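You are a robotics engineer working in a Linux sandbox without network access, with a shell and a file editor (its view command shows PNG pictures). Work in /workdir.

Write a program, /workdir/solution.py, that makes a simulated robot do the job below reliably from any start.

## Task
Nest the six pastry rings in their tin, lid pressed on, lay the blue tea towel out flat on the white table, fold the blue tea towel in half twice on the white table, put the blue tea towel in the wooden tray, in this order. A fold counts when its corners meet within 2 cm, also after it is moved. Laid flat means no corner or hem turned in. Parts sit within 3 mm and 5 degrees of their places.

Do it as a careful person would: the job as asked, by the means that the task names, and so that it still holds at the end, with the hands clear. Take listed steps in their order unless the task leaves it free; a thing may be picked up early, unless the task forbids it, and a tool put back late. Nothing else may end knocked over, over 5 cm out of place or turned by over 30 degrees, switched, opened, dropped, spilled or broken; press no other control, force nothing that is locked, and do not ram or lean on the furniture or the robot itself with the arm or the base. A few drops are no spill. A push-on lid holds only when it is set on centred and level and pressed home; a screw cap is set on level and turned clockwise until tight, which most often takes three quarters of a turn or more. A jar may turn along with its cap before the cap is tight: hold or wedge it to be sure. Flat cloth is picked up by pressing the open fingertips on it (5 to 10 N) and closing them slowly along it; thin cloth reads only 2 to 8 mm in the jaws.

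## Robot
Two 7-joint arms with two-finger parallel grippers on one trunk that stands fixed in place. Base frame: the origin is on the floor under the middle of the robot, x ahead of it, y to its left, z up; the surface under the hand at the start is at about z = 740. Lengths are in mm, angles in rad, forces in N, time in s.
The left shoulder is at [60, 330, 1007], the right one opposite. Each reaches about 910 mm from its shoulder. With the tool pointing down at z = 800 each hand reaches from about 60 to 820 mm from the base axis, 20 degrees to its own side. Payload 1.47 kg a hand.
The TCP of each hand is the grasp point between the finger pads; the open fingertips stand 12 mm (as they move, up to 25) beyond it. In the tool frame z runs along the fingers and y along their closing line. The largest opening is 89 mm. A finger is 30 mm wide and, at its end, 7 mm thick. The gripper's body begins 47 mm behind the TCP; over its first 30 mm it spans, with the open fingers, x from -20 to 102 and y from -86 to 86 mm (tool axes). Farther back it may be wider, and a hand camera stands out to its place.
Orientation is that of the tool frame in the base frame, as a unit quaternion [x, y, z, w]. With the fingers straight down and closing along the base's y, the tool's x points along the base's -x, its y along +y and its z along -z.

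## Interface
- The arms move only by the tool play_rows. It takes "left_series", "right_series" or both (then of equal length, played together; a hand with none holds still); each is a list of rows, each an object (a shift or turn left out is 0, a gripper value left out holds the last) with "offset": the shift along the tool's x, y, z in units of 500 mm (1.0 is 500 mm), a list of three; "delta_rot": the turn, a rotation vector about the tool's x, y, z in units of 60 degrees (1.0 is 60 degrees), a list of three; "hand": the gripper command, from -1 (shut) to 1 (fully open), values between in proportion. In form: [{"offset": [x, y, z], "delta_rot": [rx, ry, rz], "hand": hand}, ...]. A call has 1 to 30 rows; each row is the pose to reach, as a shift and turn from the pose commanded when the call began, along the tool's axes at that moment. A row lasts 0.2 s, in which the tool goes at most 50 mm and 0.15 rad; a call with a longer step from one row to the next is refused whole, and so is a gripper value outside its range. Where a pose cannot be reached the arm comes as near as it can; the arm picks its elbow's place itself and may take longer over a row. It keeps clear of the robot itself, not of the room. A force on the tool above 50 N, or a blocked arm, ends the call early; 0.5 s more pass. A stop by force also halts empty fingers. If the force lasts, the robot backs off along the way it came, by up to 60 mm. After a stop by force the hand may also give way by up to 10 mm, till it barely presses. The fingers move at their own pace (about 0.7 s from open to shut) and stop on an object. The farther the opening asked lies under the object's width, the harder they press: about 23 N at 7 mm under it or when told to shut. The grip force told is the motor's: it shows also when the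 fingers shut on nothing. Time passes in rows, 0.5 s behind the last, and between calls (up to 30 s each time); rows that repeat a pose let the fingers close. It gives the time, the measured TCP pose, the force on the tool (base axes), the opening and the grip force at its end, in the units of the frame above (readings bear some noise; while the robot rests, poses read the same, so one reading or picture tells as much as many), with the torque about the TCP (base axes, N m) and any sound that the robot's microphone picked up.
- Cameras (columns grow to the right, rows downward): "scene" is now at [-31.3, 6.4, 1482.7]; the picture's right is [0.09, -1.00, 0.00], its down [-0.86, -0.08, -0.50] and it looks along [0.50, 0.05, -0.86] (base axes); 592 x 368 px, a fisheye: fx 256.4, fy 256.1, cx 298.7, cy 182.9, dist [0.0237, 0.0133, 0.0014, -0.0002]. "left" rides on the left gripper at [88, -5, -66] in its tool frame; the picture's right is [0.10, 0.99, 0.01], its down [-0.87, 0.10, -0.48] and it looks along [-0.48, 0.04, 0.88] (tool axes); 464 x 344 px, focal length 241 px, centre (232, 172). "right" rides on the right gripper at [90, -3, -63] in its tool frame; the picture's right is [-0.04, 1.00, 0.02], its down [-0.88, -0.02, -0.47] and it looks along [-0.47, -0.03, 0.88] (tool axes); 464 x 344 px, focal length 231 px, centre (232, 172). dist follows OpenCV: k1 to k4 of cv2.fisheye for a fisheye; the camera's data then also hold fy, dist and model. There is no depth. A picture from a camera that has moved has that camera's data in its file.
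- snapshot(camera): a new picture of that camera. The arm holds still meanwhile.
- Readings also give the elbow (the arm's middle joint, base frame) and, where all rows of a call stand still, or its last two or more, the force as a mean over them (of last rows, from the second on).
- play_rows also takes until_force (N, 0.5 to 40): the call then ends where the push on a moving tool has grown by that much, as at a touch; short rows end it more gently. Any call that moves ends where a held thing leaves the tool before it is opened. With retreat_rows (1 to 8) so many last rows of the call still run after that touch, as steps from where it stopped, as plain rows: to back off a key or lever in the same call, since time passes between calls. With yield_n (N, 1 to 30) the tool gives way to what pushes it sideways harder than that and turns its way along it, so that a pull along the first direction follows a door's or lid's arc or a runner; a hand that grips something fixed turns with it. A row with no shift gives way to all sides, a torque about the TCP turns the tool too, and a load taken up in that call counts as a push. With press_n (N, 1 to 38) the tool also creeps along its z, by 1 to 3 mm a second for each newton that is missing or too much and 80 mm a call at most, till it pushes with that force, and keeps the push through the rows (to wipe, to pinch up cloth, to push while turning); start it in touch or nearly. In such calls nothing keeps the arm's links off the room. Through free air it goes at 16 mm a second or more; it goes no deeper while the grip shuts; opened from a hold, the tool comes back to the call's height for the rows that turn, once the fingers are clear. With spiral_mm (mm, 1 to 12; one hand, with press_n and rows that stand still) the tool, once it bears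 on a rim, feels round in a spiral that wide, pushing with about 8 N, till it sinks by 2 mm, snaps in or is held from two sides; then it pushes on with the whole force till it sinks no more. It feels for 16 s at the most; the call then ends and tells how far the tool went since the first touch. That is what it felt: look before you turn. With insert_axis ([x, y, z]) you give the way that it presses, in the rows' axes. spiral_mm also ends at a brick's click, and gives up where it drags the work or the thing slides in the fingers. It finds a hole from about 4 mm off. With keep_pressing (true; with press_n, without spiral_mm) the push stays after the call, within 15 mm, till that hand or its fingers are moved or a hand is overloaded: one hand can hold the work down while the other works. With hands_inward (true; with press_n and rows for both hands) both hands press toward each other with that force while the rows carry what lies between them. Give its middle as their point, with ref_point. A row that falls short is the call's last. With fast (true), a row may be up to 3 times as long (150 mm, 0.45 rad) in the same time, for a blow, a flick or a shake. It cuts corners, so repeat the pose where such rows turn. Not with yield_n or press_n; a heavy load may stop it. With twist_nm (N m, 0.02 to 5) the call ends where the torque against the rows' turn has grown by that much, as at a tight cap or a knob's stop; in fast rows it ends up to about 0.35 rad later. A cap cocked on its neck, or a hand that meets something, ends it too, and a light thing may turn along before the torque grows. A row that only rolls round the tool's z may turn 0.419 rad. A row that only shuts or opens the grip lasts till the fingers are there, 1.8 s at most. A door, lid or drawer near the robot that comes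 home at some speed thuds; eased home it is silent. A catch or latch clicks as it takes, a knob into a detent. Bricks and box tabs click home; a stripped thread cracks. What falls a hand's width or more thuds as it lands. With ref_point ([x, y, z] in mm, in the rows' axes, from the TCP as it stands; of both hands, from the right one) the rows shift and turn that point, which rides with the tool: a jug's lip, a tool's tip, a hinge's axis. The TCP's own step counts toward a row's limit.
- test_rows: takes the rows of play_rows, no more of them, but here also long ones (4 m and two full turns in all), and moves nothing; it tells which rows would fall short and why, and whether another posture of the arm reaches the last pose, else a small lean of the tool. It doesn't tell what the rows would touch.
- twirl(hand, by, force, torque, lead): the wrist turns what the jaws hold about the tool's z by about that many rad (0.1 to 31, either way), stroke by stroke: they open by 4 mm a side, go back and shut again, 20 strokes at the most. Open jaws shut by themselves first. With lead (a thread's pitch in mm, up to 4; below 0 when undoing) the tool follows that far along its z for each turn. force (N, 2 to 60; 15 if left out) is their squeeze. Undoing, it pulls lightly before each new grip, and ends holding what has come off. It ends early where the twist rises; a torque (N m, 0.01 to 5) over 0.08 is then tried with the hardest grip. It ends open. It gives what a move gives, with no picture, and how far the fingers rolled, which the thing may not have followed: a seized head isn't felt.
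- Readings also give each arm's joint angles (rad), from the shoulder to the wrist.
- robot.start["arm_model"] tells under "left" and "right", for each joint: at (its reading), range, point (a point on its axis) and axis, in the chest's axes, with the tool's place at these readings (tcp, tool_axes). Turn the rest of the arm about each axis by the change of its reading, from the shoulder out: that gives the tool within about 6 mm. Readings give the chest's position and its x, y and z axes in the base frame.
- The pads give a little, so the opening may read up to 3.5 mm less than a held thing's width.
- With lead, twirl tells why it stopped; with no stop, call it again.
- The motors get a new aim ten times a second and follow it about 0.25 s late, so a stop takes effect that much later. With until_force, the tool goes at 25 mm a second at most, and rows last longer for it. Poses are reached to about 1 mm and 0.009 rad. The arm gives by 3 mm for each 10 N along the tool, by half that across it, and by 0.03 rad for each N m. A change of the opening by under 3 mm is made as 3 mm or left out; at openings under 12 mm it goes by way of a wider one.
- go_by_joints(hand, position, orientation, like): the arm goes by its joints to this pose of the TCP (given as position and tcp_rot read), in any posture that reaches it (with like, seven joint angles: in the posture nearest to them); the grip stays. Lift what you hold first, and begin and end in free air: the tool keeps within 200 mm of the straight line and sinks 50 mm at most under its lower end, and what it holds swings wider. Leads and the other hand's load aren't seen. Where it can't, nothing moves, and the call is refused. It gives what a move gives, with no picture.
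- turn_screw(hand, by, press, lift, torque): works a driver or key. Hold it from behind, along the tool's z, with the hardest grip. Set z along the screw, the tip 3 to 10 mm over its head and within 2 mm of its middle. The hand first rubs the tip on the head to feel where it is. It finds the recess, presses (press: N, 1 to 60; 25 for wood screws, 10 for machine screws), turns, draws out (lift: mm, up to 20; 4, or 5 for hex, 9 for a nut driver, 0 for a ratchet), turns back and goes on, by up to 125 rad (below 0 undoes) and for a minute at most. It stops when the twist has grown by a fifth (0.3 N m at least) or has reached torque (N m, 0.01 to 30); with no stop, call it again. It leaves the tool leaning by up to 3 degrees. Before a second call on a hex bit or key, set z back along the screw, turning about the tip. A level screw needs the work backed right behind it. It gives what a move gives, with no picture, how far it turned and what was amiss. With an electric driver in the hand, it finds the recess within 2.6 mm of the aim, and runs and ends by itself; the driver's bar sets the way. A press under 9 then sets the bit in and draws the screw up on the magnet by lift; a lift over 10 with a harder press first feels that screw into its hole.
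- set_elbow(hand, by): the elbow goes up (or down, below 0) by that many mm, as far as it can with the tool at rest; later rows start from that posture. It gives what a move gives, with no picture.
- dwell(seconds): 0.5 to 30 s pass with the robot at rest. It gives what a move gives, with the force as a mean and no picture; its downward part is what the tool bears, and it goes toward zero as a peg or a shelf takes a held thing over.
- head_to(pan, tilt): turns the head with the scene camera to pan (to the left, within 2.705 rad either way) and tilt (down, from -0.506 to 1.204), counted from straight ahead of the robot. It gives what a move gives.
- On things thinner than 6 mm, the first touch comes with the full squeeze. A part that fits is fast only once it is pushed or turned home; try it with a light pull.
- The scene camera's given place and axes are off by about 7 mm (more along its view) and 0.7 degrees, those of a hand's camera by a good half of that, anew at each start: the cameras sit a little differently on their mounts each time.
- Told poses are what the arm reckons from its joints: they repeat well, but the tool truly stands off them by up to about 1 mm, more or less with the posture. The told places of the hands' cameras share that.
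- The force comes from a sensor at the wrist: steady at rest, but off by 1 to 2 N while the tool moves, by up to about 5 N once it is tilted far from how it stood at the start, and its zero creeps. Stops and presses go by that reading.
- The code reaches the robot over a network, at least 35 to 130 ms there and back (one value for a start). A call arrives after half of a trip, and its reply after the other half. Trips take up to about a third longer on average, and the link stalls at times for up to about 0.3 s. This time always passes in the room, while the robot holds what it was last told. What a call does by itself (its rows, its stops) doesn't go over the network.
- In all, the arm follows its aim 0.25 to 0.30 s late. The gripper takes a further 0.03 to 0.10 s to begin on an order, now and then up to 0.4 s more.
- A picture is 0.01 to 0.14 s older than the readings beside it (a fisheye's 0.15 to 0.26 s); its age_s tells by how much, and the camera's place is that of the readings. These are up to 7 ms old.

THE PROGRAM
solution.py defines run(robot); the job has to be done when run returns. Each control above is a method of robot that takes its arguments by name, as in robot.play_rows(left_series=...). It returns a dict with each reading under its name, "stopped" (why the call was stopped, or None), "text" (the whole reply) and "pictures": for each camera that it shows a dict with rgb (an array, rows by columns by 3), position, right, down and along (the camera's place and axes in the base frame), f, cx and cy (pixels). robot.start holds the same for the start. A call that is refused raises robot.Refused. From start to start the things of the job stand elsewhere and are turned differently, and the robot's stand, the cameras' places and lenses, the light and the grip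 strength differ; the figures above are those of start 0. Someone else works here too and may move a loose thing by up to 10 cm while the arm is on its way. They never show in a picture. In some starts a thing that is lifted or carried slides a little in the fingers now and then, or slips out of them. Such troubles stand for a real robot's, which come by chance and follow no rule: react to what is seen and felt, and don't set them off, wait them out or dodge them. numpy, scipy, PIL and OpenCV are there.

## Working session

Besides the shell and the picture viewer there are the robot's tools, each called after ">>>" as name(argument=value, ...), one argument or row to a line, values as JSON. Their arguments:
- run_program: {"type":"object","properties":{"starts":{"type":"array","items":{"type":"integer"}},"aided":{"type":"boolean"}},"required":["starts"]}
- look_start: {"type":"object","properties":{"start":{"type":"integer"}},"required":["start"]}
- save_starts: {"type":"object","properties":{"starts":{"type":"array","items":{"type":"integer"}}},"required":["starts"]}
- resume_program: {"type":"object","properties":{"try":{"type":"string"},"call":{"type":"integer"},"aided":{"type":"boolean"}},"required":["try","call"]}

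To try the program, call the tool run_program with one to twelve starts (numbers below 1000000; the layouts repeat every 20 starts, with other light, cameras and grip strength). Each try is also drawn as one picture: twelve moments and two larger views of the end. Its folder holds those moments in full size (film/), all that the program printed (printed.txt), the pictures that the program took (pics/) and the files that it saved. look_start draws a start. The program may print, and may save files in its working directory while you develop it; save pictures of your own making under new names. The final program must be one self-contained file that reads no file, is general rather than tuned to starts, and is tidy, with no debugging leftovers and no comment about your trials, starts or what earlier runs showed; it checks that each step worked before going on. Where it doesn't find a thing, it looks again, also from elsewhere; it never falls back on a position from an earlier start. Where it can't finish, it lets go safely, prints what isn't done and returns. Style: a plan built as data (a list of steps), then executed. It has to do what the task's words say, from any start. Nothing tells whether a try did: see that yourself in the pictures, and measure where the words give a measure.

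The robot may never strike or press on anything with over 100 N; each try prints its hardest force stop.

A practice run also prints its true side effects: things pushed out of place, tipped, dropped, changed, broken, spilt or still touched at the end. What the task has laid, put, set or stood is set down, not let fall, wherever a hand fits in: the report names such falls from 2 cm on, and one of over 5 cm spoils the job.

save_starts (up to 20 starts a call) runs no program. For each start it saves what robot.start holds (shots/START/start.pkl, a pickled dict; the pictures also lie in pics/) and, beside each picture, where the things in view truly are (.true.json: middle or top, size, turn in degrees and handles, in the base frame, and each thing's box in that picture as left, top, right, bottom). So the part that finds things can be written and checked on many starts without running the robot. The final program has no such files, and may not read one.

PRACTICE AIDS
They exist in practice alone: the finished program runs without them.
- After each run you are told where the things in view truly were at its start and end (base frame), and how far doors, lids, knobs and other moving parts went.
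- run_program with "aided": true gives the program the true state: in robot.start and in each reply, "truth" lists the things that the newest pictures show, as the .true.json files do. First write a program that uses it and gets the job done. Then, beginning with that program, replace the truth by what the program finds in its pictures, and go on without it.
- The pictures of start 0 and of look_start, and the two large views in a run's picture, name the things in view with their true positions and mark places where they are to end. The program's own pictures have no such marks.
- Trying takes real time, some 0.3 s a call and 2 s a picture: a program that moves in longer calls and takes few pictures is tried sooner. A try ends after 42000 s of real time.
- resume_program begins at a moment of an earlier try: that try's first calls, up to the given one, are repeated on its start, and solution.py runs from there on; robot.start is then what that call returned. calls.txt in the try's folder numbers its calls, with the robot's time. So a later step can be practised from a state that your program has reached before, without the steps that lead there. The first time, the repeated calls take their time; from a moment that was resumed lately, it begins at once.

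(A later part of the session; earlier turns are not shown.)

>>> run_program(
  starts=[200,201,202,203,204,205,206,207,208,209,210,211],
)

```text
start 200: the program ran to its end; ended at 745 s after 415 calls; force stops 0; side effects: none; picture: runs/114_start200/film.png
truly, at the start (base frame, mm): smallest pastry ring middle [458.0, 148.0, 755.0], turned -138.0 degrees; very small pastry ring middle [397.0, -103.0, 755.0], turned -126.0 degrees; small pastry ring middle [386.0, 46.0, 755.0], turned -3.0 degrees; medium pastry ring middle [412.0, 328.0, 755.0], turned 118.0 degrees; large pastry ring middle [631.0, 111.0, 755.0], turned 9.0 degrees; largest pastry ring middle [502.0, -196.0, 755.0], turned -89.0 degrees; tin lid middle [428.0, 243.0, 754.0], turned -159.0 degrees; blue tea towel middle [645.0, -49.0, 764.0], its own corners [[736.0, 48.0, 741.0], [753.0, -44.0, 741.0], [528.0, -127.0, 741.0], [679.0, -43.0, 780.0]], 19% lying open; white table top [662.0, 359.0, 740.0], turned -84.0 degrees; linen tray top [658.0, -350.0, 746.0], turned -75.0 degrees; ring tin middle [581.0, 253.0, 759.0], turned -68.0 degrees; green t-shirt middle [535.0, 528.0, 768.0], its own corners (two of the hem, then the upper outer ends) [[592.0, 475.0, 742.0], [501.0, 503.0, 741.0], [592.0, 593.0, 741.0], [580.0, 549.0, 777.0]], the middle of its top edge [569.0, 556.0, 769.0], 22% lying open
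truly, at the end (base frame, mm): tin lid middle [585.0, 253.0, 784.0], turned -158.0 degrees; blue tea towel middle [661.0, -343.0, 750.0], its own corners [[532.0, -304.0, 756.0], [532.0, -301.0, 747.0], [534.0, -297.0, 748.0], [529.0, -300.0, 755.0]], 26% lying open; white table top [662.0, 359.0, 740.0], turned -84.0 degrees; linen tray top [659.0, -344.0, 746.0], turned -75.0 degrees; green t-shirt middle [535.0, 528.0, 768.0], its own corners (two of the hem, then the upper outer ends) [[592.0, 475.0, 742.0], [501.0, 503.0, 741.0], [592.0, 593.0, 741.0], [580.0, 549.0, 777.0]], the middle of its top edge [569.0, 556.0, 769.0], 22% lying open
nest the very small ring: a part was not in the grip
nest the very small ring: a part was not in the grip
Done.

start 201: the program ran to its end; ended at 725 s after 400 calls; force stops 0; side effects: none; picture: runs/114_start201/film.png
truly, at the start (base frame, mm): smallest pastry ring middle [216.0, -105.0, 764.0], turned 157.0 degrees; very small pastry ring middle [342.0, 108.0, 764.0], turned 133.0 degrees; small pastry ring middle [484.0, 111.0, 764.0], turned -119.0 degrees; medium pastry ring middle [306.0, -34.0, 764.0], turned 166.0 degrees; large pastry ring middle [354.0, 206.0, 764.0], turned -99.0 degrees; largest pastry ring middle [328.0, -202.0, 764.0], turned -94.0 degrees; tin lid middle [383.0, 297.0, 763.0], turned -33.0 degrees; blue tea towel middle [469.0, -25.0, 773.0], its own corners [[562.0, 70.0, 750.0], [576.0, -19.0, 749.0], [366.0, -115.0, 749.0], [527.0, 20.0, 792.0]], 18% lying open; white table top [580.0, 320.0, 749.0], turned -94.0 degrees; linen tray top [425.0, -375.0, 755.0], turned -96.0 degrees; ring tin middle [486.0, 218.0, 768.0], turned -150.0 degrees; green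 t-shirt middle [484.0, 508.0, 777.0], its own corners (two of the hem, then the upper outer ends) [[531.0, 447.0, 750.0], [446.0, 490.0, 750.0], [551.0, 562.0, 750.0], [532.0, 521.0, 785.0]], the middle of its top edge [522.0, 530.0, 778.0], 22% lying open; wooden tray middle [425.0, -375.0, 764.0], turned -96.0 degrees
truly, at the end (base frame, mm): tin lid middle [487.0, 217.0, 793.0], turned -32.0 degrees; blue tea towel middle [434.0, -365.0, 758.0], its own corners [[328.0, -279.0, 766.0], [330.0, -278.0, 758.0], [334.0, -272.0, 760.0], [330.0, -274.0, 765.0]], 26% lying open; white table top [580.0, 320.0, 749.0], turned -94.0 degrees; linen tray top [430.0, -368.0, 755.0], turned -95.0 degrees; green t-shirt middle [484.0, 508.0, 777.0], its own corners (two of the hem, then the upper outer ends) [[531.0, 447.0, 750.0], [446.0, 490.0, 750.0], [551.0, 562.0, 750.0], [532.0, 521.0, 785.0]], the middle of its top edge [522.0, 530.0, 778.0], 22% lying open; wooden tray middle [430.0, -368.0, 764.0], turned -95.0 degrees
Done.

start 202: the program ran to its end; ended at 805 s after 443 calls; force stops 0; side effects: none; picture: runs/114_start202/film.png
truly, at the start (base frame, mm): smallest pastry ring middle [448.0, 145.0, 759.0], turned 32.0 degrees; very small pastry ring middle [362.0, 80.0, 759.0], turned -54.0 degrees; small pastry ring middle [351.0, 17.0, 759.0], turned -42.0 degrees; medium pastry ring middle [334.0, -154.0, 759.0], turned 77.0 degrees; large pastry ring middle [360.0, -87.0, 759.0], turned 108.0 degrees; largest pastry ring middle [408.0, -224.0, 759.0], turned -96.0 degrees; tin lid middle [411.0, 302.0, 758.0], turned 25.0 degrees; blue tea towel middle [603.0, -53.0, 771.0], its own corners [[682.0, 31.0, 749.0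], [683.0, -53.0, 758.0], [509.0, -133.0, 745.0], [683.0, -56.0, 757.0]], 16% lying open; white table top [669.0, 292.0, 744.0], turned -94.0 degrees; linen tray top [473.0, -400.0, 750.0], turned -89.0 degrees; ring tin middle [570.0, 202.0, 763.0], turned -154.0 degrees; green t-shirt middle [574.0, 480.0, 772.0], its own corners (two of the hem, then the upper outer ends) [[621.0, 418.0, 746.0], [536.0, 462.0, 745.0], [642.0, 534.0, 745.0], [622.0, 493.0, 780.0]], the middle of its top edge [612.0, 502.0, 773.0], 22% lying open; wooden tray middle [473.0, -400.0, 759.0], turned -89.0 degrees
truly, at the end (base frame, mm): tin lid middle [573.0, 202.0, 788.0], turned 25.0 degrees; blue tea towel middle [480.0, -392.0, 754.0], its own corners [[368.0, -314.0, 760.0], [364.0, -320.0, 752.0], [366.0, -316.0, 752.0], [365.0, -320.0, 753.0]], 25% lying open; white table top [669.0, 292.0, 744.0], turned -94.0 degrees; linen tray top [476.0, -394.0, 750.0], turned -88.0 degrees; wooden tray middle [476.0, -394.0, 759.0], turned -88.0 degrees; green t-shirt middle [574.0, 480.0, 772.0], its own corners (two of the hem, then the upper outer ends) [[621.0, 418.0, 746.0], [536.0, 462.0, 745.0], [642.0, 534.0, 745.0], [622.0, 493.0, 780.0]], the middle of its top edge [612.0, 502.0, 773.0], 22% lying open
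nest the large ring: the fingers met something beside a part
Done.

start 203: the program ran to its end; ended at 1071 s after 570 calls; force stops 0; side effects: none; picture: runs/114_start203/film.png
truly, at the start (base frame, mm): smallest pastry ring middle [644.0, 36.0, 759.0], turned -161.0 degrees; very small pastry ring middle [348.0, 234.0, 759.0], turned -179.0 degrees; small pastry ring middle [403.0, 197.0, 759.0], turned -147.0 degrees; medium pastry ring middle [417.0, -45.0, 759.0], turned 40.0 degrees; large pastry ring middle [375.0, -262.0, 759.0], turned 9.0 degrees; largest pastry ring middle [452.0, -274.0, 759.0], turned -81.0 degrees; tin lid middle [428.0, 104.0, 758.0], turned -98.0 degrees; blue tea towel middle [574.0, -76.0, 767.0], its own corners [[654.0, 28.0, 745.0], [672.0, -65.0, 757.0], [457.0, -170.0, 745.0], [617.0, -34.0, 790.0]], 20% lying open; white table top [621.0, 264.0, 744.0], turned -85.0 degrees; linen tray top [575.0, -458.0, 750.0], turned -86.0 degrees; ring tin middle [527.0, 166.0, 763.0], turned -84.0 degrees; green t-shirt middle [497.0, 435.0, 772.0], its own corners (two of the hem, then the upper outer ends) [[553.0, 381.0, 746.0], [462.0, 411.0, 745.0], [555.0, 499.0, 745.0], [542.0, 455.0, 781.0]], the middle of its top edge [531.0, 463.0, 773.0], 22% lying open; wooden tray middle [575.0, -458.0, 759.0], turned -86.0 degrees
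truly, at the end (base frame, mm): tin lid middle [529.0, 166.0, 788.0], turned -99.0 degrees; blue tea towel middle [589.0, -452.0, 754.0], its own corners [[468.0, -393.0, 765.0], [472.0, -382.0, 751.0], [472.0, -381.0, 753.0], [484.0, -403.0, 755.0]], 26% lying open; white table top [621.0, 264.0, 744.0], turned -85.0 degrees; linen tray top [580.0, -452.0, 750.0], turned -85.0 degrees; green t-shirt middle [497.0, 435.0, 772.0], its own corners (two of the hem, then the upper outer ends) [[553.0, 381.0, 746.0], [462.0, 411.0, 745.0], [555.0, 499.0, 745.0], [542.0, 455.0, 781.0]], the middle of its top edge [531.0, 463.0, 773.0], 22% lying open
lay the towel out flat: the hands do not have the towel by its corners
lay the towel out flat: the towel does not lie flat
fold the towel in half: the towel does not lie squarely folded
Done.

start 204: the program ran to its end; ended at 3472 s after 1658 calls; force stops 0; side effects: none; picture: runs/114_start204/film.png
truly, at the start (base frame, mm): smallest pastry ring middle [433.0, 131.0, 755.0], turned 57.0 degrees; very small pastry ring middle [453.0, 231.0, 755.0], turned -110.0 degrees; small pastry ring middle [384.0, -211.0, 755.0], turned -138.0 degrees; medium pastry ring middle [517.0, 230.0, 755.0], turned -77.0 degrees; large pastry ring middle [420.0, 67.0, 755.0], turned 156.0 degrees; largest pastry ring middle [406.0, 329.0, 755.0], turned -69.0 degrees; tin lid middle [409.0, -110.0, 754.0], turned -90.0 degrees; blue tea towel middle [626.0, -13.0, 765.0], its own corners [[722.0, 89.0, 756.0], [734.0, 17.0, 741.0], [530.0, -90.0, 741.0], [664.0, -1.0, 783.0]], 18% lying open; white table top [688.0, 357.0, 740.0], turned -90.0 degrees; linen tray top [621.0, -318.0, 746.0], turned -83.0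 degrees; ring tin middle [588.0, 267.0, 759.0], turned -73.0 degrees; wooden tray middle [621.0, -318.0, 755.0], turned -83.0 degrees
truly, at the end (base frame, mm): tin lid middle [593.0, 266.0, 784.0], turned -90.0 degrees; blue tea towel middle [581.0, 31.0, 754.0], its own corners [[563.0, 74.0, 741.0], [460.0, 40.0, 753.0], [675.0, 66.0, 749.0], [583.0, 14.0, 752.0]], 21% lying open; white table top [688.0, 357.0, 740.0], turned -90.0 degrees; linen tray top [621.0, -318.0, 746.0], turned -83.0 degrees; ring tin middle [593.0, 266.0, 759.0], turned -73.0 degrees; wooden tray middle [621.0, -318.0, 755.0], turned -83.0 degrees
nest the small ring: a part was not in the grip
lay the towel out flat: the hands do not have the towel by its corners
lay the towel out flat: the towel does not lie flat
lay the towel out flat: stopped in row 20 (left hand): the held thing left the tool; the commanded pose is now the measured one
lay the towel out flat: the towel does not lie flat
lay the towel out flat: the towel's tip did not come up
lay the towel out flat: the towel does not lie flat
lay the towel out flat: stopped in row 9 (right hand): the held thing left the tool; the commanded pose is now the measured one
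lay the towel out flat: the towel does not lie flat
lay the towel out flat: the towel's far corners do not lie open
lay the towel out flat: the towel does not lie flat
lay the towel out flat: the towel's far corners do not lie open
lay the towel out flat: the towel does not lie flat
lay the towel out flat: the towel's far corners do not lie open
lay the towel out flat: the towel does not lie flat
lay the towel out flat: the towel's far corners do not lie open
lay the towel out flat: the towel does not lie flat
lay the towel out flat: no short edge of the towel was found
lay the towel out flat: the towel does not lie flat
lay the towel out flat: no short edge of the towel was found
lay the towel out flat: the towel does not lie flat
Not done: lay the towel out flat; fold the towel in half; fold the towel in half again; put the towel in the tray; slide the tray back to its place

start 205: the program ran to its end; ended at 773 s after 437 calls; force stops 0; side effects: none; picture: runs/114_start205/film.png
truly, at the start (base frame, mm): smallest pastry ring middle [494.0, -46.0, 756.0], turned -124.0 degrees; very small pastry ring middle [404.0, -17.0, 756.0], turned 89.0 degrees; small pastry ring middle [413.0, -287.0, 756.0], turned -68.0 degrees; medium pastry ring middle [441.0, -185.0, 756.0], turned -72.0 degrees; large pastry ring middle [603.0, 31.0, 756.0], turned 87.0 degrees; largest pastry ring middle [478.0, -303.0, 756.0], turned -103.0 degrees; tin lid middle [455.0, 276.0, 755.0], turned -19.0 degrees; blue tea towel middle [604.0, -164.0, 765.0], its own corners [[694.0, -71.0, 741.0], [698.0, -166.0, 742.0], [481.0, -225.0, 741.0], [682.0, -138.0, 774.0]], 18% lying open; white table top [734.0, 210.0, 741.0], turned -94.0 degrees; linen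 tray top [579.0, -485.0, 747.0], turned -92.0 degrees; ring tin middle [637.0, 119.0, 760.0], turned -105.0 degrees; wooden tray middle [579.0, -485.0, 756.0], turned -92.0 degrees; green t-shirt middle [639.0, 398.0, 769.0], its own corners (two of the hem, then the upper outer ends) [[686.0, 336.0, 742.0], [601.0, 380.0, 742.0], [707.0, 452.0, 742.0], [687.0, 411.0, 777.0]], the middle of its top edge [678.0, 420.0, 770.0], 22% lying open
truly, at the end (base frame, mm): tin lid middle [640.0, 118.0, 785.0], turned -19.0 degrees; blue tea towel middle [583.0, -473.0, 752.0], its own corners [[474.0, -394.0, 755.0], [477.0, -391.0, 747.0], [477.0, -388.0, 749.0], [471.0, -392.0, 754.0]], 25% lying open; white table top [734.0, 210.0, 741.0], turned -94.0 degrees; linen tray top [583.0, -477.0, 747.0], turned -92.0 degrees
nest the largest ring: the fingers met something beside a part
Done.

start 206: the program ran to its end; ended at 1012 s after 533 calls; force stops 0; side effects: none; picture: runs/114_start206/film.png
truly, at the start (base frame, mm): smallest pastry ring middle [514.0, 11.0, 751.0], turned -112.0 degrees; very small pastry ring middle [350.0, -40.0, 751.0], turned 173.0 degrees; small pastry ring middle [498.0, 70.0, 751.0], turned 92.0 degrees; medium pastry ring middle [409.0, -85.0, 751.0], turned -74.0 degrees; large pastry ring middle [422.0, 224.0, 751.0], turned 102.0 degrees; largest pastry ring middle [460.0, -293.0, 751.0], turned -87.0 degrees; tin lid middle [395.0, -221.0, 750.0], turned 124.0 degrees; blue tea towel middle [559.0, -82.0, 754.0], its own corners [[662.0, 38.0, 743.0], [672.0, -48.0, 747.0], [463.0, -189.0, 737.0], [492.0, -92.0, 761.0]], 23% lying open; white table top [652.0, 254.0, 736.0], turned -87.0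 degrees; linen tray top [564.0, -463.0, 742.0], turned -83.0 degrees; ring tin middle [575.0, 147.0, 755.0], turned -67.0 degrees; wooden tray middle [564.0, -463.0, 751.0], turned -83.0 degrees
truly, at the end (base frame, mm): tin lid middle [577.0, 148.0, 780.0], turned 124.0 degrees; blue tea towel middle [571.0, -450.0, 749.0], its own corners [[455.0, -375.0, 743.0], [448.0, -397.0, 743.0], [453.0, -393.0, 747.0], [446.0, -396.0, 749.0]], 25% lying open; white table top [652.0, 254.0, 736.0], turned -87.0 degrees; linen tray top [568.0, -457.0, 742.0], turned -83.0 degrees; green t-shirt middle [533.0, 428.0, 764.0], its own corners (two of the hem, then the upper outer ends) [[587.0, 373.0, 737.0], [497.0, 405.0, 737.0], [593.0, 491.0, 737.0], [579.0, 447.0, 772.0]], the middle of its top edge [568.0, 455.0, 765.0], 22% lying open
lay the towel out flat: the towel is not in the grip
lay the towel out flat: the towel does not lie flat
Done.

start 207: the program ran to its end; ended at 1058 s after 809 calls; force stops 0; side effects: none; picture: runs/114_start207/film.png
truly, at the start (base frame, mm): smallest pastry ring middle [542.0, 335.0, 764.0], turned 7.0 degrees; very small pastry ring middle [401.0, 57.0, 764.0], turned 99.0 degrees; small pastry ring middle [461.0, 86.0, 764.0], turned -35.0 degrees; medium pastry ring middle [510.0, 115.0, 764.0], turned 61.0 degrees; large pastry ring middle [478.0, -6.0, 764.0], turned -131.0 degrees; largest pastry ring middle [453.0, 320.0, 764.0], turned -83.0 degrees; tin lid middle [454.0, -132.0, 763.0], turned 143.0 degrees; blue tea towel middle [638.0, -27.0, 773.0], its own corners [[717.0, 69.0, 750.0], [748.0, -14.0, 755.0], [527.0, -114.0, 750.0], [668.0, 11.0, 792.0]], 19% lying open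; white table top [683.0, 363.0, 749.0], turned -86.0 degrees; linen tray top [563.0, -339.0, 755.0], turned -82.0 degrees; ring tin middle [591.0, 266.0, 768.0], turned -54.0 degrees; wooden tray middle [563.0, -339.0, 764.0], turned -82.0 degrees; green t-shirt middle [561.0, 534.0, 777.0], its own corners (two of the hem, then the upper outer ends) [[616.0, 480.0, 750.0], [526.0, 511.0, 750.0], [620.0, 598.0, 750.0], [606.0, 554.0, 785.0]], the middle of its top edge [595.0, 562.0, 778.0], 22% lying open
truly, at the end (base frame, mm): smallest pastry ring middle [553.0, 343.0, 759.0], turned -106.0 degrees; very small pastry ring middle [580.0, 272.0, 768.0], turned 99.0 degrees; small pastry ring middle [580.0, 272.0, 768.0], turned -21.0 degrees; medium pastry ring middle [579.0, 272.0, 768.0], turned -27.0 degrees; large pastry ring middle [580.0, 274.0, 768.0], turned -135.0 degrees; largest pastry ring middle [580.0, 271.0, 768.0], turned -9.0 degrees; tin lid middle [454.0, -132.0, 763.0], turned 143.0 degrees; blue tea towel middle [638.0, -27.0, 773.0], its own corners [[717.0, 69.0, 750.0], [748.0, -14.0, 755.0], [527.0, -114.0, 750.0], [668.0, 11.0, 792.0]], 19% lying open; white table top [683.0, 363.0, 749.0], turned -86.0 degrees; linen tray top [563.0, -339.0, 755.0], turned -82.0 degrees; ring tin middle [579.0, 272.0, 768.0], turned -66.0 degrees; green t-shirt middle [561.0, 534.0, 777.0], its own corners (two of the hem, then the upper outer ends) [[616.0, 480.0, 750.0], [526.0, 511.0, 750.0], [620.0, 598.0, 750.0], [606.0, 554.0, 785.0]], the middle of its top edge [595.0, 562.0, 778.0], 22% lying open; wooden tray middle [563.0, -339.0, 764.0], turned -82.0 degrees
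nest the largest ring: a part did not arrive in the grip
nest the largest ring: a part was not in the grip
nest the largest ring: the fingers met something beside a part
nest the largest ring: the fingers met something beside a part
nest the largest ring: a part was not in the grip
nest the smallest ring: a part was not found
nest the smallest ring: a part was not found
nest the smallest ring: a part was not found
nest the smallest ring: a part was not found
nest the smallest ring: a part was not found
nest the smallest ring: a part was not found
nest the smallest ring: a part was not found
Not done: nest the smallest ring; press the lid on; lay the towel out flat; fold the towel in half; fold the towel in half again; put the towel in the tray; slide the tray back to its place

start 208: the program ran to its end; ended at 681 s after 395 calls; force stops 0; side effects: none; picture: runs/114_start208/film.png
truly, at the start (base frame, mm): smallest pastry ring middle [474.0, 29.0, 751.0], turned -151.0 degrees; very small pastry ring middle [306.0, 112.0, 751.0], turned 53.0 degrees; small pastry ring middle [300.0, -129.0, 751.0], turned 176.0 degrees; medium pastry ring middle [362.0, 27.0, 751.0], turned 71.0 degrees; large pastry ring middle [490.0, -241.0, 751.0], turned -107.0 degrees; largest pastry ring middle [308.0, -233.0, 751.0], turned 128.0 degrees; tin lid middle [352.0, 178.0, 750.0], turned 179.0 degrees; blue tea towel middle [499.0, -67.0, 761.0], its own corners [[614.0, 8.0, 742.0], [578.0, -75.0, 744.0], [382.0, -146.0, 737.0], [582.0, -14.0, 785.0]], 16% lying open; white table top [566.0, 264.0, 736.0], turned -90.0 degrees; linen tray top [441.0, -435.0, 742.0], turned -87.0 degrees; ring tin middle [479.0, 169.0, 755.0], turned -139.0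 degrees; wooden tray middle [441.0, -435.0, 751.0], turned -87.0 degrees; green t-shirt middle [456.0, 444.0, 765.0], its own corners (two of the hem, then the upper outer ends) [[508.0, 386.0, 738.0], [419.0, 423.0, 738.0], [519.0, 503.0, 738.0], [503.0, 461.0, 773.0]], the middle of its top edge [492.0, 469.0, 766.0], 22% lying open
truly, at the end (base frame, mm): tin lid middle [482.0, 169.0, 781.0], turned 179.0 degrees; blue tea towel middle [458.0, -431.0, 747.0], its own corners [[346.0, -359.0, 758.0], [338.0, -366.0, 743.0], [348.0, -351.0, 743.0], [345.0, -358.0, 753.0]], 26% lying open; white table top [566.0, 264.0, 736.0], turned -90.0 degrees; linen tray top [445.0, -439.0, 742.0], turned -87.0 degrees; green t-shirt middle [456.0, 444.0, 765.0], its own corners (two of the hem, then the upper outer ends) [[508.0, 386.0, 738.0], [419.0, 423.0, 738.0], [519.0, 503.0, 738.0], [503.0, 461.0, 773.0]], the middle of its top edge [492.0, 469.0, 766.0], 22% lying open; wooden tray middle [445.0, -439.0, 751.0], turned -87.0 degrees
Done.

start 209: the program ran to its end; ended at 1245 s after 690 calls; force stops 0; side effects: none; picture: runs/114_start209/film.png
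truly, at the start (base frame, mm): smallest pastry ring middle [337.0, 9.0, 764.0], turned -108.0 degrees; very small pastry ring middle [308.0, -231.0, 764.0], turned -6.0 degrees; small pastry ring middle [524.0, 19.0, 764.0], turned -84.0 degrees; medium pastry ring middle [271.0, -142.0, 764.0], turned -9.0 degrees; large pastry ring middle [277.0, -283.0, 764.0], turned -93.0 degrees; largest pastry ring middle [338.0, 66.0, 764.0], turned -173.0 degrees; tin lid middle [361.0, 195.0, 763.0], turned 58.0 degrees; blue tea towel middle [527.0, -137.0, 777.0], its own corners [[640.0, -86.0, 751.0], [617.0, -177.0, 750.0], [383.0, -193.0, 750.0], [574.0, -164.0, 764.0]], 16% lying open; white table top [617.0, 237.0, 749.0], turned -95.0 degrees; linen tray top [482.0, -432.0, 755.0], turned -97.0 degrees; ring tin middle [498.0, 151.0, 768.0], turned -58.0 degrees; wooden tray middle [482.0, -432.0, 764.0], turned -97.0 degrees; green t-shirt middle [523.0, 426.0, 777.0], its own corners (two of the hem, then the upper outer ends) [[570.0, 364.0, 751.0], [485.0, 408.0, 750.0], [591.0, 480.0, 750.0], [571.0, 439.0, 785.0]], the middle of its top edge [562.0, 448.0, 778.0], 22% lying open
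truly, at the end (base frame, mm): tin lid middle [498.0, 151.0, 793.0], turned 58.0 degrees; blue tea towel middle [488.0, -426.0, 762.0], its own corners [[391.0, -342.0, 772.0], [387.0, -346.0, 761.0], [392.0, -340.0, 763.0], [386.0, -339.0, 768.0]], 24% lying open; white table top [617.0, 237.0, 749.0], turned -95.0 degrees; linen tray top [488.0, -434.0, 755.0], turned -97.0 degrees; wooden tray middle [488.0, -434.0, 764.0], turned -97.0 degrees; green t-shirt middle [523.0, 426.0, 777.0], its own corners (two of the hem, then the upper outer ends) [[570.0, 364.0, 751.0], [485.0, 408.0, 750.0], [591.0, 480.0, 750.0], [571.0, 439.0, 785.0]], the middle of its top edge [562.0, 448.0, 778.0], 22% lying open
nest the largest ring: a part left the grip over the tin
nest the medium ring: a part did not arrive in the grip
lay the towel out flat: the towel's far corners do not lie open
lay the towel out flat: the towel does not lie flat
lay the towel out flat: the towel's far corners do not lie open
lay the towel out flat: the towel does not lie flat
lay the towel out flat: a corner of the towel is turned in
lay the towel out flat: a corner of the towel is turned in
Done.

start 210: the program ran to its end; ended at 780 s after 415 calls; force stops 0; side effects: none; picture: runs/114_start210/film.png
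truly, at the start (base frame, mm): smallest pastry ring middle [294.0, -119.0, 760.0], turned -157.0 degrees; very small pastry ring middle [364.0, -86.0, 760.0], turned 152.0 degrees; small pastry ring middle [524.0, 116.0, 760.0], turned -133.0 degrees; medium pastry ring middle [355.0, -296.0, 760.0], turned -104.0 degrees; large pastry ring middle [273.0, -365.0, 760.0], turned -139.0 degrees; largest pastry ring middle [357.0, -389.0, 760.0], turned -74.0 degrees; tin lid middle [416.0, 15.0, 759.0], turned 115.0 degrees; blue tea towel middle [555.0, -281.0, 767.0], its own corners [[648.0, -175.0, 746.0], [645.0, -254.0, 774.0], [447.0, -386.0, 749.0], [611.0, -255.0, 783.0]], 19% lying open; white table top [651.0, 106.0, 745.0], turned -97.0 degrees; linen tray top [411.0, -588.0, 751.0], turned -100.0 degrees; ring tin middle [551.0, 29.0, 764.0], turned -68.0 degrees; green t-shirt middle [564.0, 298.0, 774.0], its own corners (two of the hem, then the upper outer ends) [[608.0, 234.0, 747.0], [525.0, 282.0, 747.0], [635.0, 349.0, 746.0], [613.0, 309.0, 782.0]], the middle of its top edge [604.0, 319.0, 774.0], 22% lying open; wooden tray middle [411.0, -588.0, 760.0], turned -100.0 degrees
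truly, at the end (base frame, mm): tin lid middle [554.0, 29.0, 789.0], turned 115.0 degrees; blue tea towel middle [419.0, -583.0, 758.0], its own corners [[320.0, -495.0, 764.0], [326.0, -489.0, 752.0], [326.0, -489.0, 755.0], [320.0, -490.0, 763.0]], 24% lying open; white table top [651.0, 106.0, 745.0], turned -97.0 degrees; linen tray top [417.0, -583.0, 751.0], turned -100.0 degrees; wooden tray middle [417.0, -583.0, 760.0], turned -100.0 degrees
Done.

start 211: the program ran to its end; ended at 841 s after 445 calls; force stops 0; side effects: none; picture: runs/114_start211/film.png
truly, at the start (base frame, mm): smallest pastry ring middle [465.0, 265.0, 752.0], turned -40.0 degrees; very small pastry ring middle [307.0, 222.0, 752.0], turned -88.0 degrees; small pastry ring middle [463.0, 19.0, 752.0], turned -161.0 degrees; medium pastry ring middle [334.0, -43.0, 752.0], turned 29.0 degrees; large pastry ring middle [349.0, -108.0, 752.0], turned 42.0 degrees; largest pastry ring middle [367.0, -189.0, 752.0], turned -27.0 degrees; tin lid middle [405.0, 120.0, 751.0], turned 2.0 degrees; blue tea towel middle [547.0, -86.0, 758.0], its own corners [[629.0, 32.0, 740.0], [657.0, -62.0, 738.0], [446.0, -185.0, 738.0], [561.0, -93.0, 797.0]], 20% lying open; white table top [611.0, 288.0, 738.0], turned -85.0 degrees; linen tray top [567.0, -378.0, 743.0], turned -78.0 degrees; ring tin middle [513.0, 174.0, 756.0], turned -108.0 degrees; green t-shirt middle [487.0, 459.0, 766.0], its own corners (two of the hem, then the upper outer ends) [[544.0, 405.0, 739.0], [453.0, 435.0, 739.0], [546.0, 523.0, 739.0], [533.0, 479.0, 774.0]], the middle of its top edge [522.0, 487.0, 767.0], 22% lying open; wooden tray middle [567.0, -378.0, 752.0], turned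 -78.0 degrees
truly, at the end (base frame, mm): tin lid middle [513.0, 174.0, 782.0], turned 3.0 degrees; blue tea towel middle [577.0, -377.0, 747.0], its own corners [[448.0, -335.0, 757.0], [451.0, -327.0, 749.0], [451.0, -326.0, 751.0], [447.0, -332.0, 750.0]], 26% lying open; white table top [611.0, 288.0, 738.0], turned -85.0 degrees; linen tray top [571.0, -377.0, 743.0], turned -78.0 degrees; green t-shirt middle [487.0, 459.0, 766.0], its own corners (two of the hem, then the upper outer ends) [[544.0, 405.0, 739.0], [453.0, 435.0, 739.0], [546.0, 523.0, 739.0], [533.0, 479.0, 774.0]], the middle of its top edge [522.0, 487.0, 767.0], 22% lying open
lay the towel out flat: the hands do not have the towel by its corners
lay the towel out flat: the towel does not lie flat
Done.
```

```bash
cd /workdir; cp solution.py dev/solution_114.py; ls runs/114_start207; ls runs/114_start207/pics | wc -l; head -150 runs/114_start207/calls.txt | cut -c1-200
```

```text
calls.txt
film
film.png
pics
printed.txt
solution.py
830
1 1.2 s head_to
2 5.0 s play_rows
3 7.2 s go_by_joints
4 8.5 s set_elbow
5 8.6 s snapshot
6 8.9 s snapshot
7 12.2 s play_rows
8 12.3 s snapshot
9 14.8 s play_rows
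10 14.9 s snapshot
11 15.2 s snapshot
12 16.5 s play_rows
13 16.6 s snapshot
14 16.7 s snapshot
15 18.5 s play_rows
16 18.6 s snapshot
17 18.7 s snapshot
18 20.5 s play_rows
19 20.6 s snapshot
20 20.7 s snapshot
21 22.4 s play_rows
22 22.5 s snapshot
23 22.6 s snapshot
24 24.4 s play_rows
25 24.5 s snapshot
26 24.6 s snapshot
27 26.3 s play_rows
28 26.4 s snapshot
29 26.5 s snapshot
30 35.1 s play_rows
31 36.1 s set_elbow
32 39.3 s play_rows
33 40.1 s play_rows
34 42.9 s play_rows
35 43.7 s play_rows
36 45.5 s play_rows
37 53.8 s play_rows
38 53.9 s snapshot
39 55.6 s play_rows
40 55.8 s snapshot
41 57.6 s play_rows
42 57.7 s snapshot
43 59.4 s play_rows
44 61.0 s play_rows
45 62.1 s play_rows
46 63.3 s play_rows
47 65.1 s play_rows
48 66.3 s play_rows
49 66.4 s snapshot
50 68.3 s play_rows
51 68.4 s snapshot
52 71.0 s play_rows
53 71.1 s snapshot
54 74.0 s play_rows
55 74.1 s snapshot
56 77.3 s play_rows
57 78.3 s set_elbow
58 79.2 s set_elbow
59 82.4 s play_rows
60 82.5 s snapshot
61 82.6 s snapshot
62 84.4 s play_rows
63 84.5 s snapshot
64 84.6 s snapshot
65 86.4 s play_rows
66 86.5 s snapshot
67 86.6 s snapshot
68 88.2 s play_rows
69 88.3 s snapshot
70 88.4 s snapshot
71 90.1 s play_rows
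72 90.2 s snapshot
73 90.3 s snapshot
74 92.0 s play_rows
75 92.1 s snapshot
76 92.2 s snapshot
77 101.8 s play_rows
78 104.6 s play_rows
79 104.7 s snapshot
80 107.4 s play_rows
81 107.5 s snapshot
82 110.8 s play_rows
83 111.8 s set_elbow
84 115.3 s play_rows
85 115.4 s snapshot
86 115.5 s snapshot
87 117.3 s play_rows
88 117.5 s snapshot
89 117.6 s snapshot
90 119.2 s play_rows
91 119.3 s snapshot
92 119.4 s snapshot
93 121.2 s play_rows
94 121.3 s snapshot
95 121.4 s snapshot
96 123.2 s play_rows
97 123.3 s snapshot
98 123.4 s snapshot
99 125.0 s play_rows
100 125.1 s snapshot
101 125.3 s snapshot
102 135.5 s play_rows
103 137.3 s play_rows
104 137.4 s snapshot
105 140.2 s play_rows
106 140.3 s snapshot
107 144.4 s play_rows
108 148.2 s go_by_joints
109 151.6 s play_rows
110 151.7 s snapshot
111 151.8 s snapshot
112 154.2 s play_rows
113 154.3 s snapshot
114 154.4 s snapshot
115 156.8 s play_rows
116 156.9 s snapshot
117 157.0 s snapshot
118 159.1 s play_rows
119 159.2 s snapshot
120 159.3 s snapshot
121 161.1 s play_rows
122 161.2 s snapshot
123 161.3 s snapshot
124 163.1 s play_rows
125 163.3 s snapshot
126 163.4 s snapshot
127 172.3 s play_rows
128 178.9 s play_rows
129 181.3 s play_rows
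130 182.6 s play_rows
131 184.2 s play_rows
132 185.4 s play_rows
133 186.5 s play_rows
134 187.7 s play_rows
135 194.3 s play_rows
136 196.8 s play_rows
137 196.9 s snapshot
138 198.5 s play_rows
139 198.6 s snapshot
140 199.9 s play_rows
141 200.0 s snapshot
142 202.8 s play_rows
143 202.9 s snapshot
144 206.9 s play_rows
145 210.7 s go_by_joints
146 214.7 s play_rows
147 214.8 s snapshot
148 214.9 s snapshot
149 216.7 s play_rows
150 216.8 s snapshot
```

View /workdir/runs/114_start207/film.png

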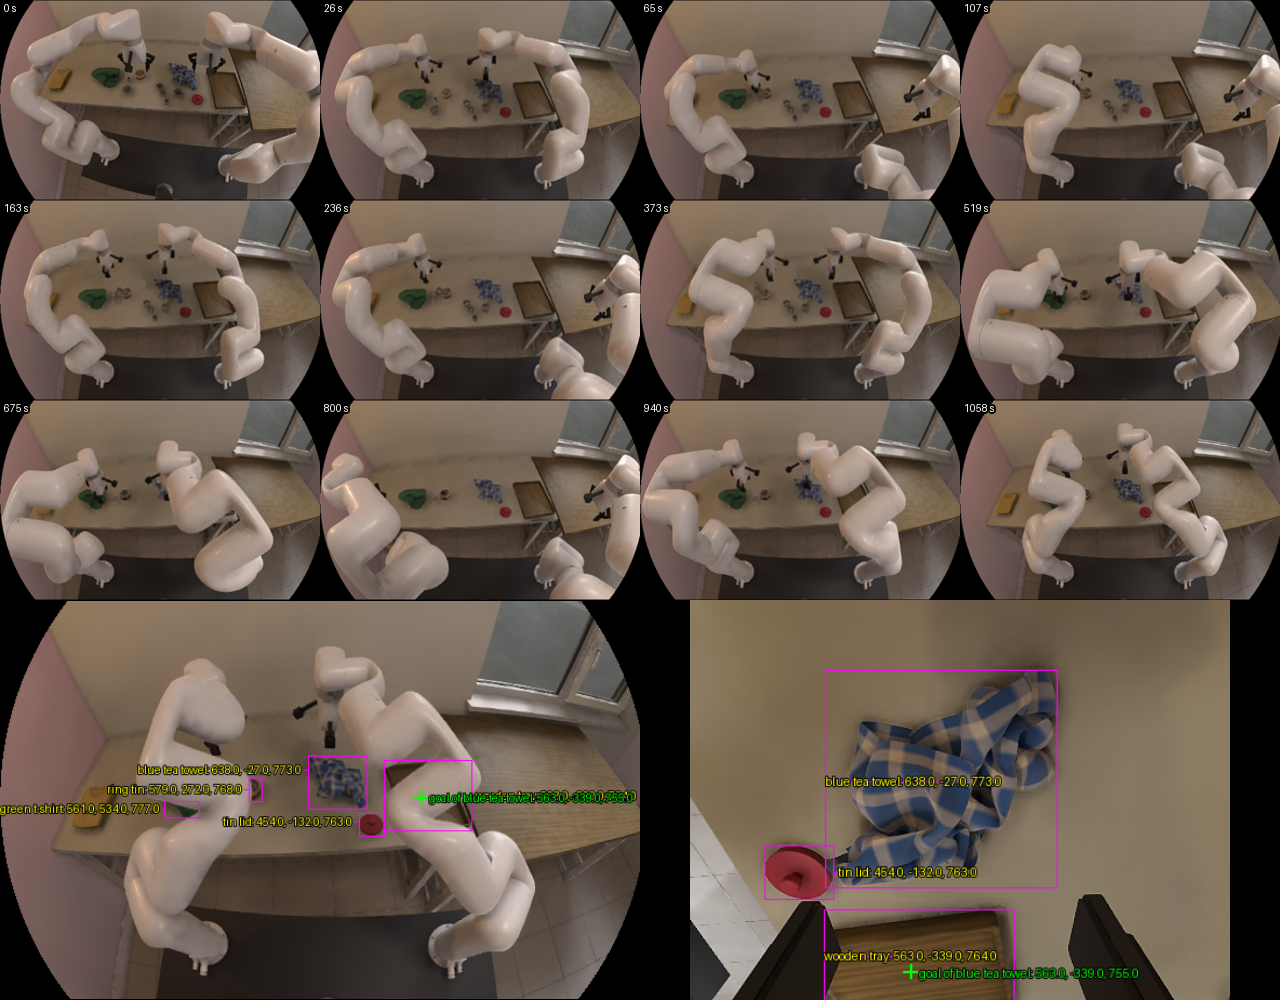

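```bash
cd /workdir && ls runs/114_start207/pics | grep png | sed -n 1,120p | tr '\n' ' '; cat > dev/mont.py <<'EOF'
import sys
from PIL import Image, ImageDraw
out,scale,cols=sys.argv[1],float(sys.argv[2]),int(sys.argv[3]); fs=sys.argv[4:]
ims=[]
for f in fs:
    im=Image.open(f).convert('RGB'); im=im.resize((int(464*scale),int(344*scale))); ImageDraw.Draw(im).text((3,3),f.split('/')[-1],fill=(255,255,0)); ims.append(im)
w,h=ims[0].size; rows=-(-len(ims)//cols)
M=Image.new('RGB',(w*cols,h*rows))
for i,im in enumerate(ims): M.paste(im,(i%cols*w,i//cols*h))
M.save(out)
EOF
cat src/50_bench.py src/40_rig.py
```

```text
000_left.png 000_right.png 000_scene.png 006_scene.png 007_scene.png 009_right.png 012_left.png 013_right.png 015_left.png 016_right.png 018_left.png 019_right.png 022_left.png 023_right.png 025_left.png 026_right.png 028_left.png 029_right.png 032_left.png 033_right.png 046_left.png 048_left.png 050_left.png 059_left.png 061_left.png 064_left.png 066_left.png 073_left.png 074_right.png 076_left.png 077_right.png 079_left.png 080_right.png 083_left.png 084_right.png 086_left.png 087_right.png 089_left.png 090_right.png 094_left.png 097_left.png 102_left.png 103_right.png 105_left.png 106_right.png 108_left.png 109_right.png 111_left.png 112_right.png 115_left.png 116_right.png 118_left.png 119_right.png 123_left.png 125_left.png 130_left.png 131_right.png 134_left.png 135_right.png 137_left.png 138_right.png 140_left.png 141_right.png 143_left.png 144_right.png 147_left.png 148_right.png 162_left.png 164_left.png 166_left.png 168_left.png 173_left.png 174_right.png 176_left.png 177_right.png 180_left.png 181_right.png 183_left.png 184_right.png 186_left.png 187_right.png 189_left.png 190_right.png 197_left.png 200_left.png 202_left.png 204_left.png 207_left.png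 208_right.png 211_left.png 212_right.png 214_left.png 215_right.png 217_left.png 218_right.png 220_left.png 221_right.png 223_left.png 224_right.png 231_left.png 233_left.png 236_left.png 238_left.png 242_left.png 243_right.png 245_left.png 246_right.png 249_left.png 250_right.png 252_left.png 253_right.png 255_left.png 256_right.png 258_left.png 259_right.png 270_left.png 272_left.png 275_left.png 277_left.png 279_left.png # ---------------------------------------------------------------- getting to know the table

SWEEPS = ((90, 240), (170, 350), (20, 290))  # depths behind the front edge at which the hands look
CLEAR = 115.0  # a TCP this far over the table passes over everything on it
TRUNK_ROOM = 205.0  # a TCP this far ahead passes the trunk


class Bench:
    """The table and where things stand on it."""

    def __init__(self, robot):
        self.rig = Rig(robot)
        self.z = ROUGH_TABLE_Z
        self.grid = Grid((150, -750), (1050, 750), 5.0)
        self.cloth = np.zeros(self.grid.shape, bool)
        self.table = self.tray = self.tin = None
        self.parts = []

    def travel(self, goals, **options):
        """Go to these poses over the things on the table."""
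        ways = {}
        for hand, goal in goals.items():
            ways[hand] = np.array([self.rig.aim[hand], goal, goal])
            ways[hand][:2, [0, 2]] = np.maximum(ways[hand][:2, [0, 2]], (TRUNK_ROOM, self.z + CLEAR))
        if not self.rig.move(ways, **options):
            raise Stuck("an arm did not get to its place")

    def park(self, *hands):
        goals = {hand: pose((250, 480 * SIDE[hand]), 1080, SIDE[hand] * np.pi / 2) for hand in hands}
        if any(distance(self.rig.aim[hand][:3], goals[hand][:3]) > 20 for hand in hands):
            self.travel(goals, opening=OPEN)
            self.rig.relax(hands)

    def sweep(self, depths):
        """Pictures from both hands as they pass along the table."""
        views = {hand: [] for hand in HANDS}
        for depth, way in zip(depths, (1, -1)):
            for middle in (155, 5, -145)[::way]:
                self.rig.move({hand: reaching(hand, self.table.place((depth, middle + 175 * SIDE[hand])),
                                              self.z + 175, SIDE[hand] * np.pi / 2) for hand in HANDS}, hold=1)
                for hand in HANDS:
                    views[hand].append(self.rig.look(hand))
        return views

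    def calibrate(self):
        """Find how the hand cameras sit, from their own fingers against the table."""
        fits = {hand: [] for hand in HANDS}
        for depth, middle in ((90, 155), (90, 5), (180, 80), (240, -60)):
            self.travel({hand: pose(self.table.place((depth, middle + 175 * SIDE[hand])), self.z + 200,
                                    SIDE[hand] * np.pi / 2) for hand in HANDS}, opening=OPEN)
            for hand in HANDS:
                view = self.rig.look(hand)
                fits[hand].append(fit_mount(view, self.rig.position(hand), self.rig.axes(hand), self.rig.opening(hand)))
                self.rig.mount[hand] = max(fits[hand], key=lambda fit: fit[1])[0]
            if all(max(share for _, share in fits[hand]) > 0.9 for hand in HANDS):
                break

    def note(self, views):
        """Take stock of the parts and of the cloths in a sweep's pictures."""
        parts, votes = [], np.zeros(self.grid.shape)
        for view in views["left"] + views["right"]:
            below = view.position[:2] + 110 * unit(view.axes[2, :2])
            parts += spot_parts(view, Grid.around(below, 230, 1.0), self.z)
            red, blue = view.tints()
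            dyed, seen = view.sample(at(self.grid.xy, self.z + 20), np.maximum(blue, 0) - red)
            votes += np.where(dyed > 0.22, 1.0, -1.0) * seen
        self.parts = [part for part in distinct(parts) if self.table.local(part.centre)[0] > -20]
        self.cloth = ndimage.binary_opening(ndimage.binary_closing(votes > 0, iterations=3), iterations=2)
        self.cloth &= self.table.local(self.grid.xy)[..., 0] > 30

    def off_tray(self, xy):
        return (np.abs(self.tray.local(xy)) - np.divide(TRAY_SIZE, 2)).max(axis=-1)

    def lane_sides(self):
        """Where the free lane between the tin and the tray ends, on the left and on the right."""
        return (self.table.local(self.tin.centre)[1] - LID_RADIUS,
                self.table.local(self.tray.place(rectangle(TRAY_SIZE)))[:, 1].max())

    def room(self, xy, without=None):
        """How far places lie from the cloths, the tray and the parts."""
        xy = np.asarray(xy)
        gaps = [self.grid.sample(ndimage.distance_transform_edt(~self.cloth) * self.grid.cell, xy), self.off_tray(xy)]
        gaps += [np.linalg.norm(xy - part.centre, axis=-1) - part.radius for part in self.parts if part is not without]
        return np.min(gaps, axis=0)

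    def bare_spot(self, near):
        """A free place on the table that both hands reach."""
        xy = self.grid.xy.reshape(-1, 2)
        stretch = np.max([np.linalg.norm(xy - SHOULDER[hand], axis=1) for hand in HANDS], axis=0)
        room = np.minimum(self.room(xy), self.table.local(xy)[:, 0] - 10)
        effort = 0.05 * np.linalg.norm(xy - near, axis=1) + np.maximum(stretch - EASY_REACH + 20, 0)
        return xy[np.argmax(np.minimum(room, 70) - effort)]

    def touch_table(self):
        rig, spot = self.rig, self.bare_spot(self.table.place((150, 0)))
        self.park("right")
        self.travel({"left": tips_at(spot, self.z + 30, np.pi / 2)}, opening=0)
        for rise, step in ((0, 2.5), (4, 1.0)):
            rig.shift(["left"], z=rise)
            if rig.go("left", tips_at(spot, self.z - 25, np.pi / 2), step=step, until_force=3):
                raise Stuck("the table was not felt")
        felt = rig.position("left")[2] - fingertip(0)
        if abs(felt - self.z) > 18:
            raise Stuck("something lay where the table was to be felt")
        self.z = felt

    def find_tray(self):
        """Find the tray, roughly from the head and then closely from the right hand; gives the close picture."""
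        guesses = [Frame(self.table.place((depth, side)), self.table.yaw + yaw) for depth in range(140, 540, 20)
                   for side in range(-800, 200, 20) for yaw in np.arange(-0.3, 1.9, 0.15)]
        self.park(*HANDS)
        return self.look_at_tray(find_tray(self.rig.look("scene"), self.z, guesses)[0])

    def look_at_tray(self, expected):
        stand = expected.place((0, 70))
        yaw = within_wrist("right", stand, expected.yaw - np.pi / 2)
        self.travel({"right": reaching("right", stand, self.z + 230, yaw)}, hold=1, opening=OPEN)
        view = self.rig.look("right")
        guesses = [Frame(origin, expected.yaw) for origin in Grid.around(expected.origin, 25, 25).xy.reshape(-1, 2)]
        tray, score = find_tray(view, self.z, guesses)
        if score < 0.4:
            raise Stuck("the tray was not found")
        self.tray = tray
        return view

    def explore(self):
        self.rig.call("head_to", pan=0.0, tilt=0.9)
        self.park(*HANDS)
        self.table = find_front_edge([self.rig.look("scene")], self.z)
        self.find_tray()
        self.calibrate()
        views = self.sweep(SWEEPS[0])
        self.rig.white = {hand: np.median([table_white(view) for view in views[hand]], axis=0) for hand in HANDS}
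        self.note(views)
        self.touch_table()
        self.table = find_front_edge(views["left"] + views["right"], self.z)
        self.note(views)


# ---------------------------------------------------------------- the robot


class Rig:
    """The robot, moved by tool poses in the base frame."""

    def __init__(self, robot):
        self.robot = robot
        self.now = robot.start
        self.mount = {}
        self.white = {}
        self.aim = {}
        for hand in HANDS:
            outward = bearing(self.position(hand)[:2] - SHOULDER[hand])
            wrist = self.now[f"{hand}_joint angles"][-1] + np.pi
            self.aim[hand] = self.measured(hand, outward + SIDE[hand] * wrist)

    def position(self, hand):
        return np.array(self.now[f"{hand}_position"], float)

    def axes(self, hand):
        return Rotation.from_quat(self.now[f"{hand}_tcp_rot"]).as_matrix()

    def opening(self, hand):
        return float(self.now[f"{hand}_gripper_width"])

    def force(self, hand):
        return np.array(self.now[f"{hand}_contact_force"], float)

    def measured(self, hand, near_yaw=None):
        near_yaw = self.aim[hand][3] if near_yaw is None else near_yaw
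        axes = self.axes(hand)
        lean = unit(axes[:2, 2]) * np.arccos(np.clip(-axes[2, 2], -1, 1))
        yaw = bearing(turn([-lean[1], lean[0], 0]) @ -axes[:, 0])
        position = self.position(hand)
        return pose(position, position[2], near_yaw + wrap(yaw - near_yaw), lean)

    def call(self, control, **arguments):
        try:
            reply = getattr(self.robot, control)(**arguments)
        except self.robot.Refused as refusal:
            raise Stuck(f"the robot refused: {refusal}") from refusal
        if "left_position" in reply:
            self.now = reply
        return reply

    def look(self, camera):
        picture = self.call("snapshot", camera=camera)["pictures"][camera]
        view = View(picture, self.mount.get(camera))
        view.white = self.white.get(camera)
        if camera in self.mount:
            view.hide_gripper(self.position(camera), self.axes(camera), self.opening(camera), 1.5)
        return view

    def rows(self, hand, path, opening):
        """Rows for these poses; the opening is one for all of them, or a run that ends with the last."""
        origin, axes = self.aim[hand][:3], tool_axes(self.aim[hand])
        rows = [{"offset": ((tool[:3] - origin) @ axes / 500).tolist(),
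                 "delta_rot": (turn_vector(axes.T @ tool_axes(tool)) * 3 / np.pi).tolist()}
                for tool in path]
        if opening is not None:
            for row, width in zip(rows, np.pad(np.atleast_1d(opening), (len(rows), 0), "edge")[-len(rows):]):
                row["hand"] = float(np.clip(2 * width / OPEN - 1, -1, 1))
        return rows

    def paths(self, goals, step, hold=0):
        """Rows' poses through each hand's waypoints, at most `step` apart and in time with each other."""
        corners = np.array([np.vstack([self.aim[hand], goals[hand]]) for hand in goals])
        legs = []
        for start, end in zip(np.moveaxis(corners, 1, 0), np.moveaxis(corners, 1, 0)[1:]):
            way = np.linalg.norm((end - start).reshape(-1, 2, 3), axis=-1) / [step, 0.12]
            legs.extend(np.linspace(start, end, max(int(np.ceil(way.max() - 1e-6)), 1) + 1)[1:])
        return dict(zip(goals, np.moveaxis(np.array(legs + legs[-1:] * hold), 1, 0)))

    def move(self, goals, step=45.0, hold=0, opening=None, **options):
        """Take the hands through their waypoints; True unless they were stopped or fell well short."""
        paths, relaxed = self.paths(goals, step, hold), False
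        for _ in range(12):
            series = {f"{hand}_series": self.rows(hand, path, opening)[:30] for hand, path in paths.items()}
            reply = self.call("play_rows", **series, **options)
            early = reply["stopped"] or "out of reach" in reply["text"]
            misses = np.max([self.off(hand, path[:30]) for hand, path in paths.items()], axis=0)
            last = misses.argmin() if early else len(misses) - 1
            for hand, path in paths.items():
                self.aim[hand] = path[last].copy()
                self.follow(hand, 0.0 if early else 2.5)
            short = early and misses[last] > 12
            if reply["stopped"] or (short and relaxed):
                break
            if short:
                self.relax(HANDS, 0.0)
                relaxed = True
            rest = {hand: path[last if short else last + 1:] for hand, path in paths.items()}
            if not any(map(len, rest.values())):
                return True
            paths = self.paths(rest, step)
        return False

    def off(self, hand, tools):
        """How far the hand is from each of these poses; a turn counts as the way of a point 100 mm out."""
        gaps = tools - self.measured(hand)
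        return np.linalg.norm(np.hstack([gaps[:, :3], 100 * wrap(gaps[:, 3:])]), axis=1)

    def follow(self, hand, slack):
        """Rows count from the commanded pose: where the tool is not there, count from the tool."""
        measured = self.measured(hand)
        for part, limit in ((slice(0, 3), slack), (slice(3, 6), 0.02)):
            if distance(measured[part], self.aim[hand][part]) > limit:
                self.aim[hand][part] = measured[part]

    def relax(self, hands, drift=60.0):
        """Unwind arms that are free to swing, and raise elbows that have drifted aside."""
        for hand in hands:
            joints, tool = self.now[f"{hand}_joint angles"], self.measured(hand)
            free = self.opening(hand) > OPEN / 2 and tool[2] > ROUGH_TABLE_Z + 100
            if free and (abs(joints[2]) > 0.45 or abs(joints[4]) > 1.0):
                outward = SIDE[hand] * bearing(wrist_from(hand, tool))
                easy = [-outward, -0.4, 0.0, joints[3], 0.0, 1.3, float(SIDE[hand] * tool[3] - outward - np.pi)]
                with suppress(Stuck):
                    self.call("go_by_joints", hand=hand, position=self.now[f"{hand}_position"],
                              orientation=self.now[f"{hand}_tcp_rot"], like=easy)
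                    self.follow(hand, 0.0)
        self.raise_elbows(hands, drift)

    def raise_elbows(self, hands, drift=60.0):
        """Elbows that have sunk to a side get in the way of the trunk and of the other arm."""
        for hand in hands:
            aside = heading(bearing(wrist_from(hand, self.aim[hand])) + np.pi / 2)
            if abs((self.now[f"{hand}_elbow"][:2] - SHOULDER[hand]) @ aside) > drift:
                with suppress(Stuck):
                    self.call("set_elbow", hand=hand, by=200)

    def go(self, hand, *waypoints, **options):
        return self.move({hand: waypoints}, **options)

    def shift(self, hands, xy=(0.0, 0.0), z=0.0, **options):
        return self.move({hand: shifted(self.aim[hand], xy, z) for hand in hands}, **options)

    def grip(self, hands, opening):
        self.shift(hands, opening=opening)
```

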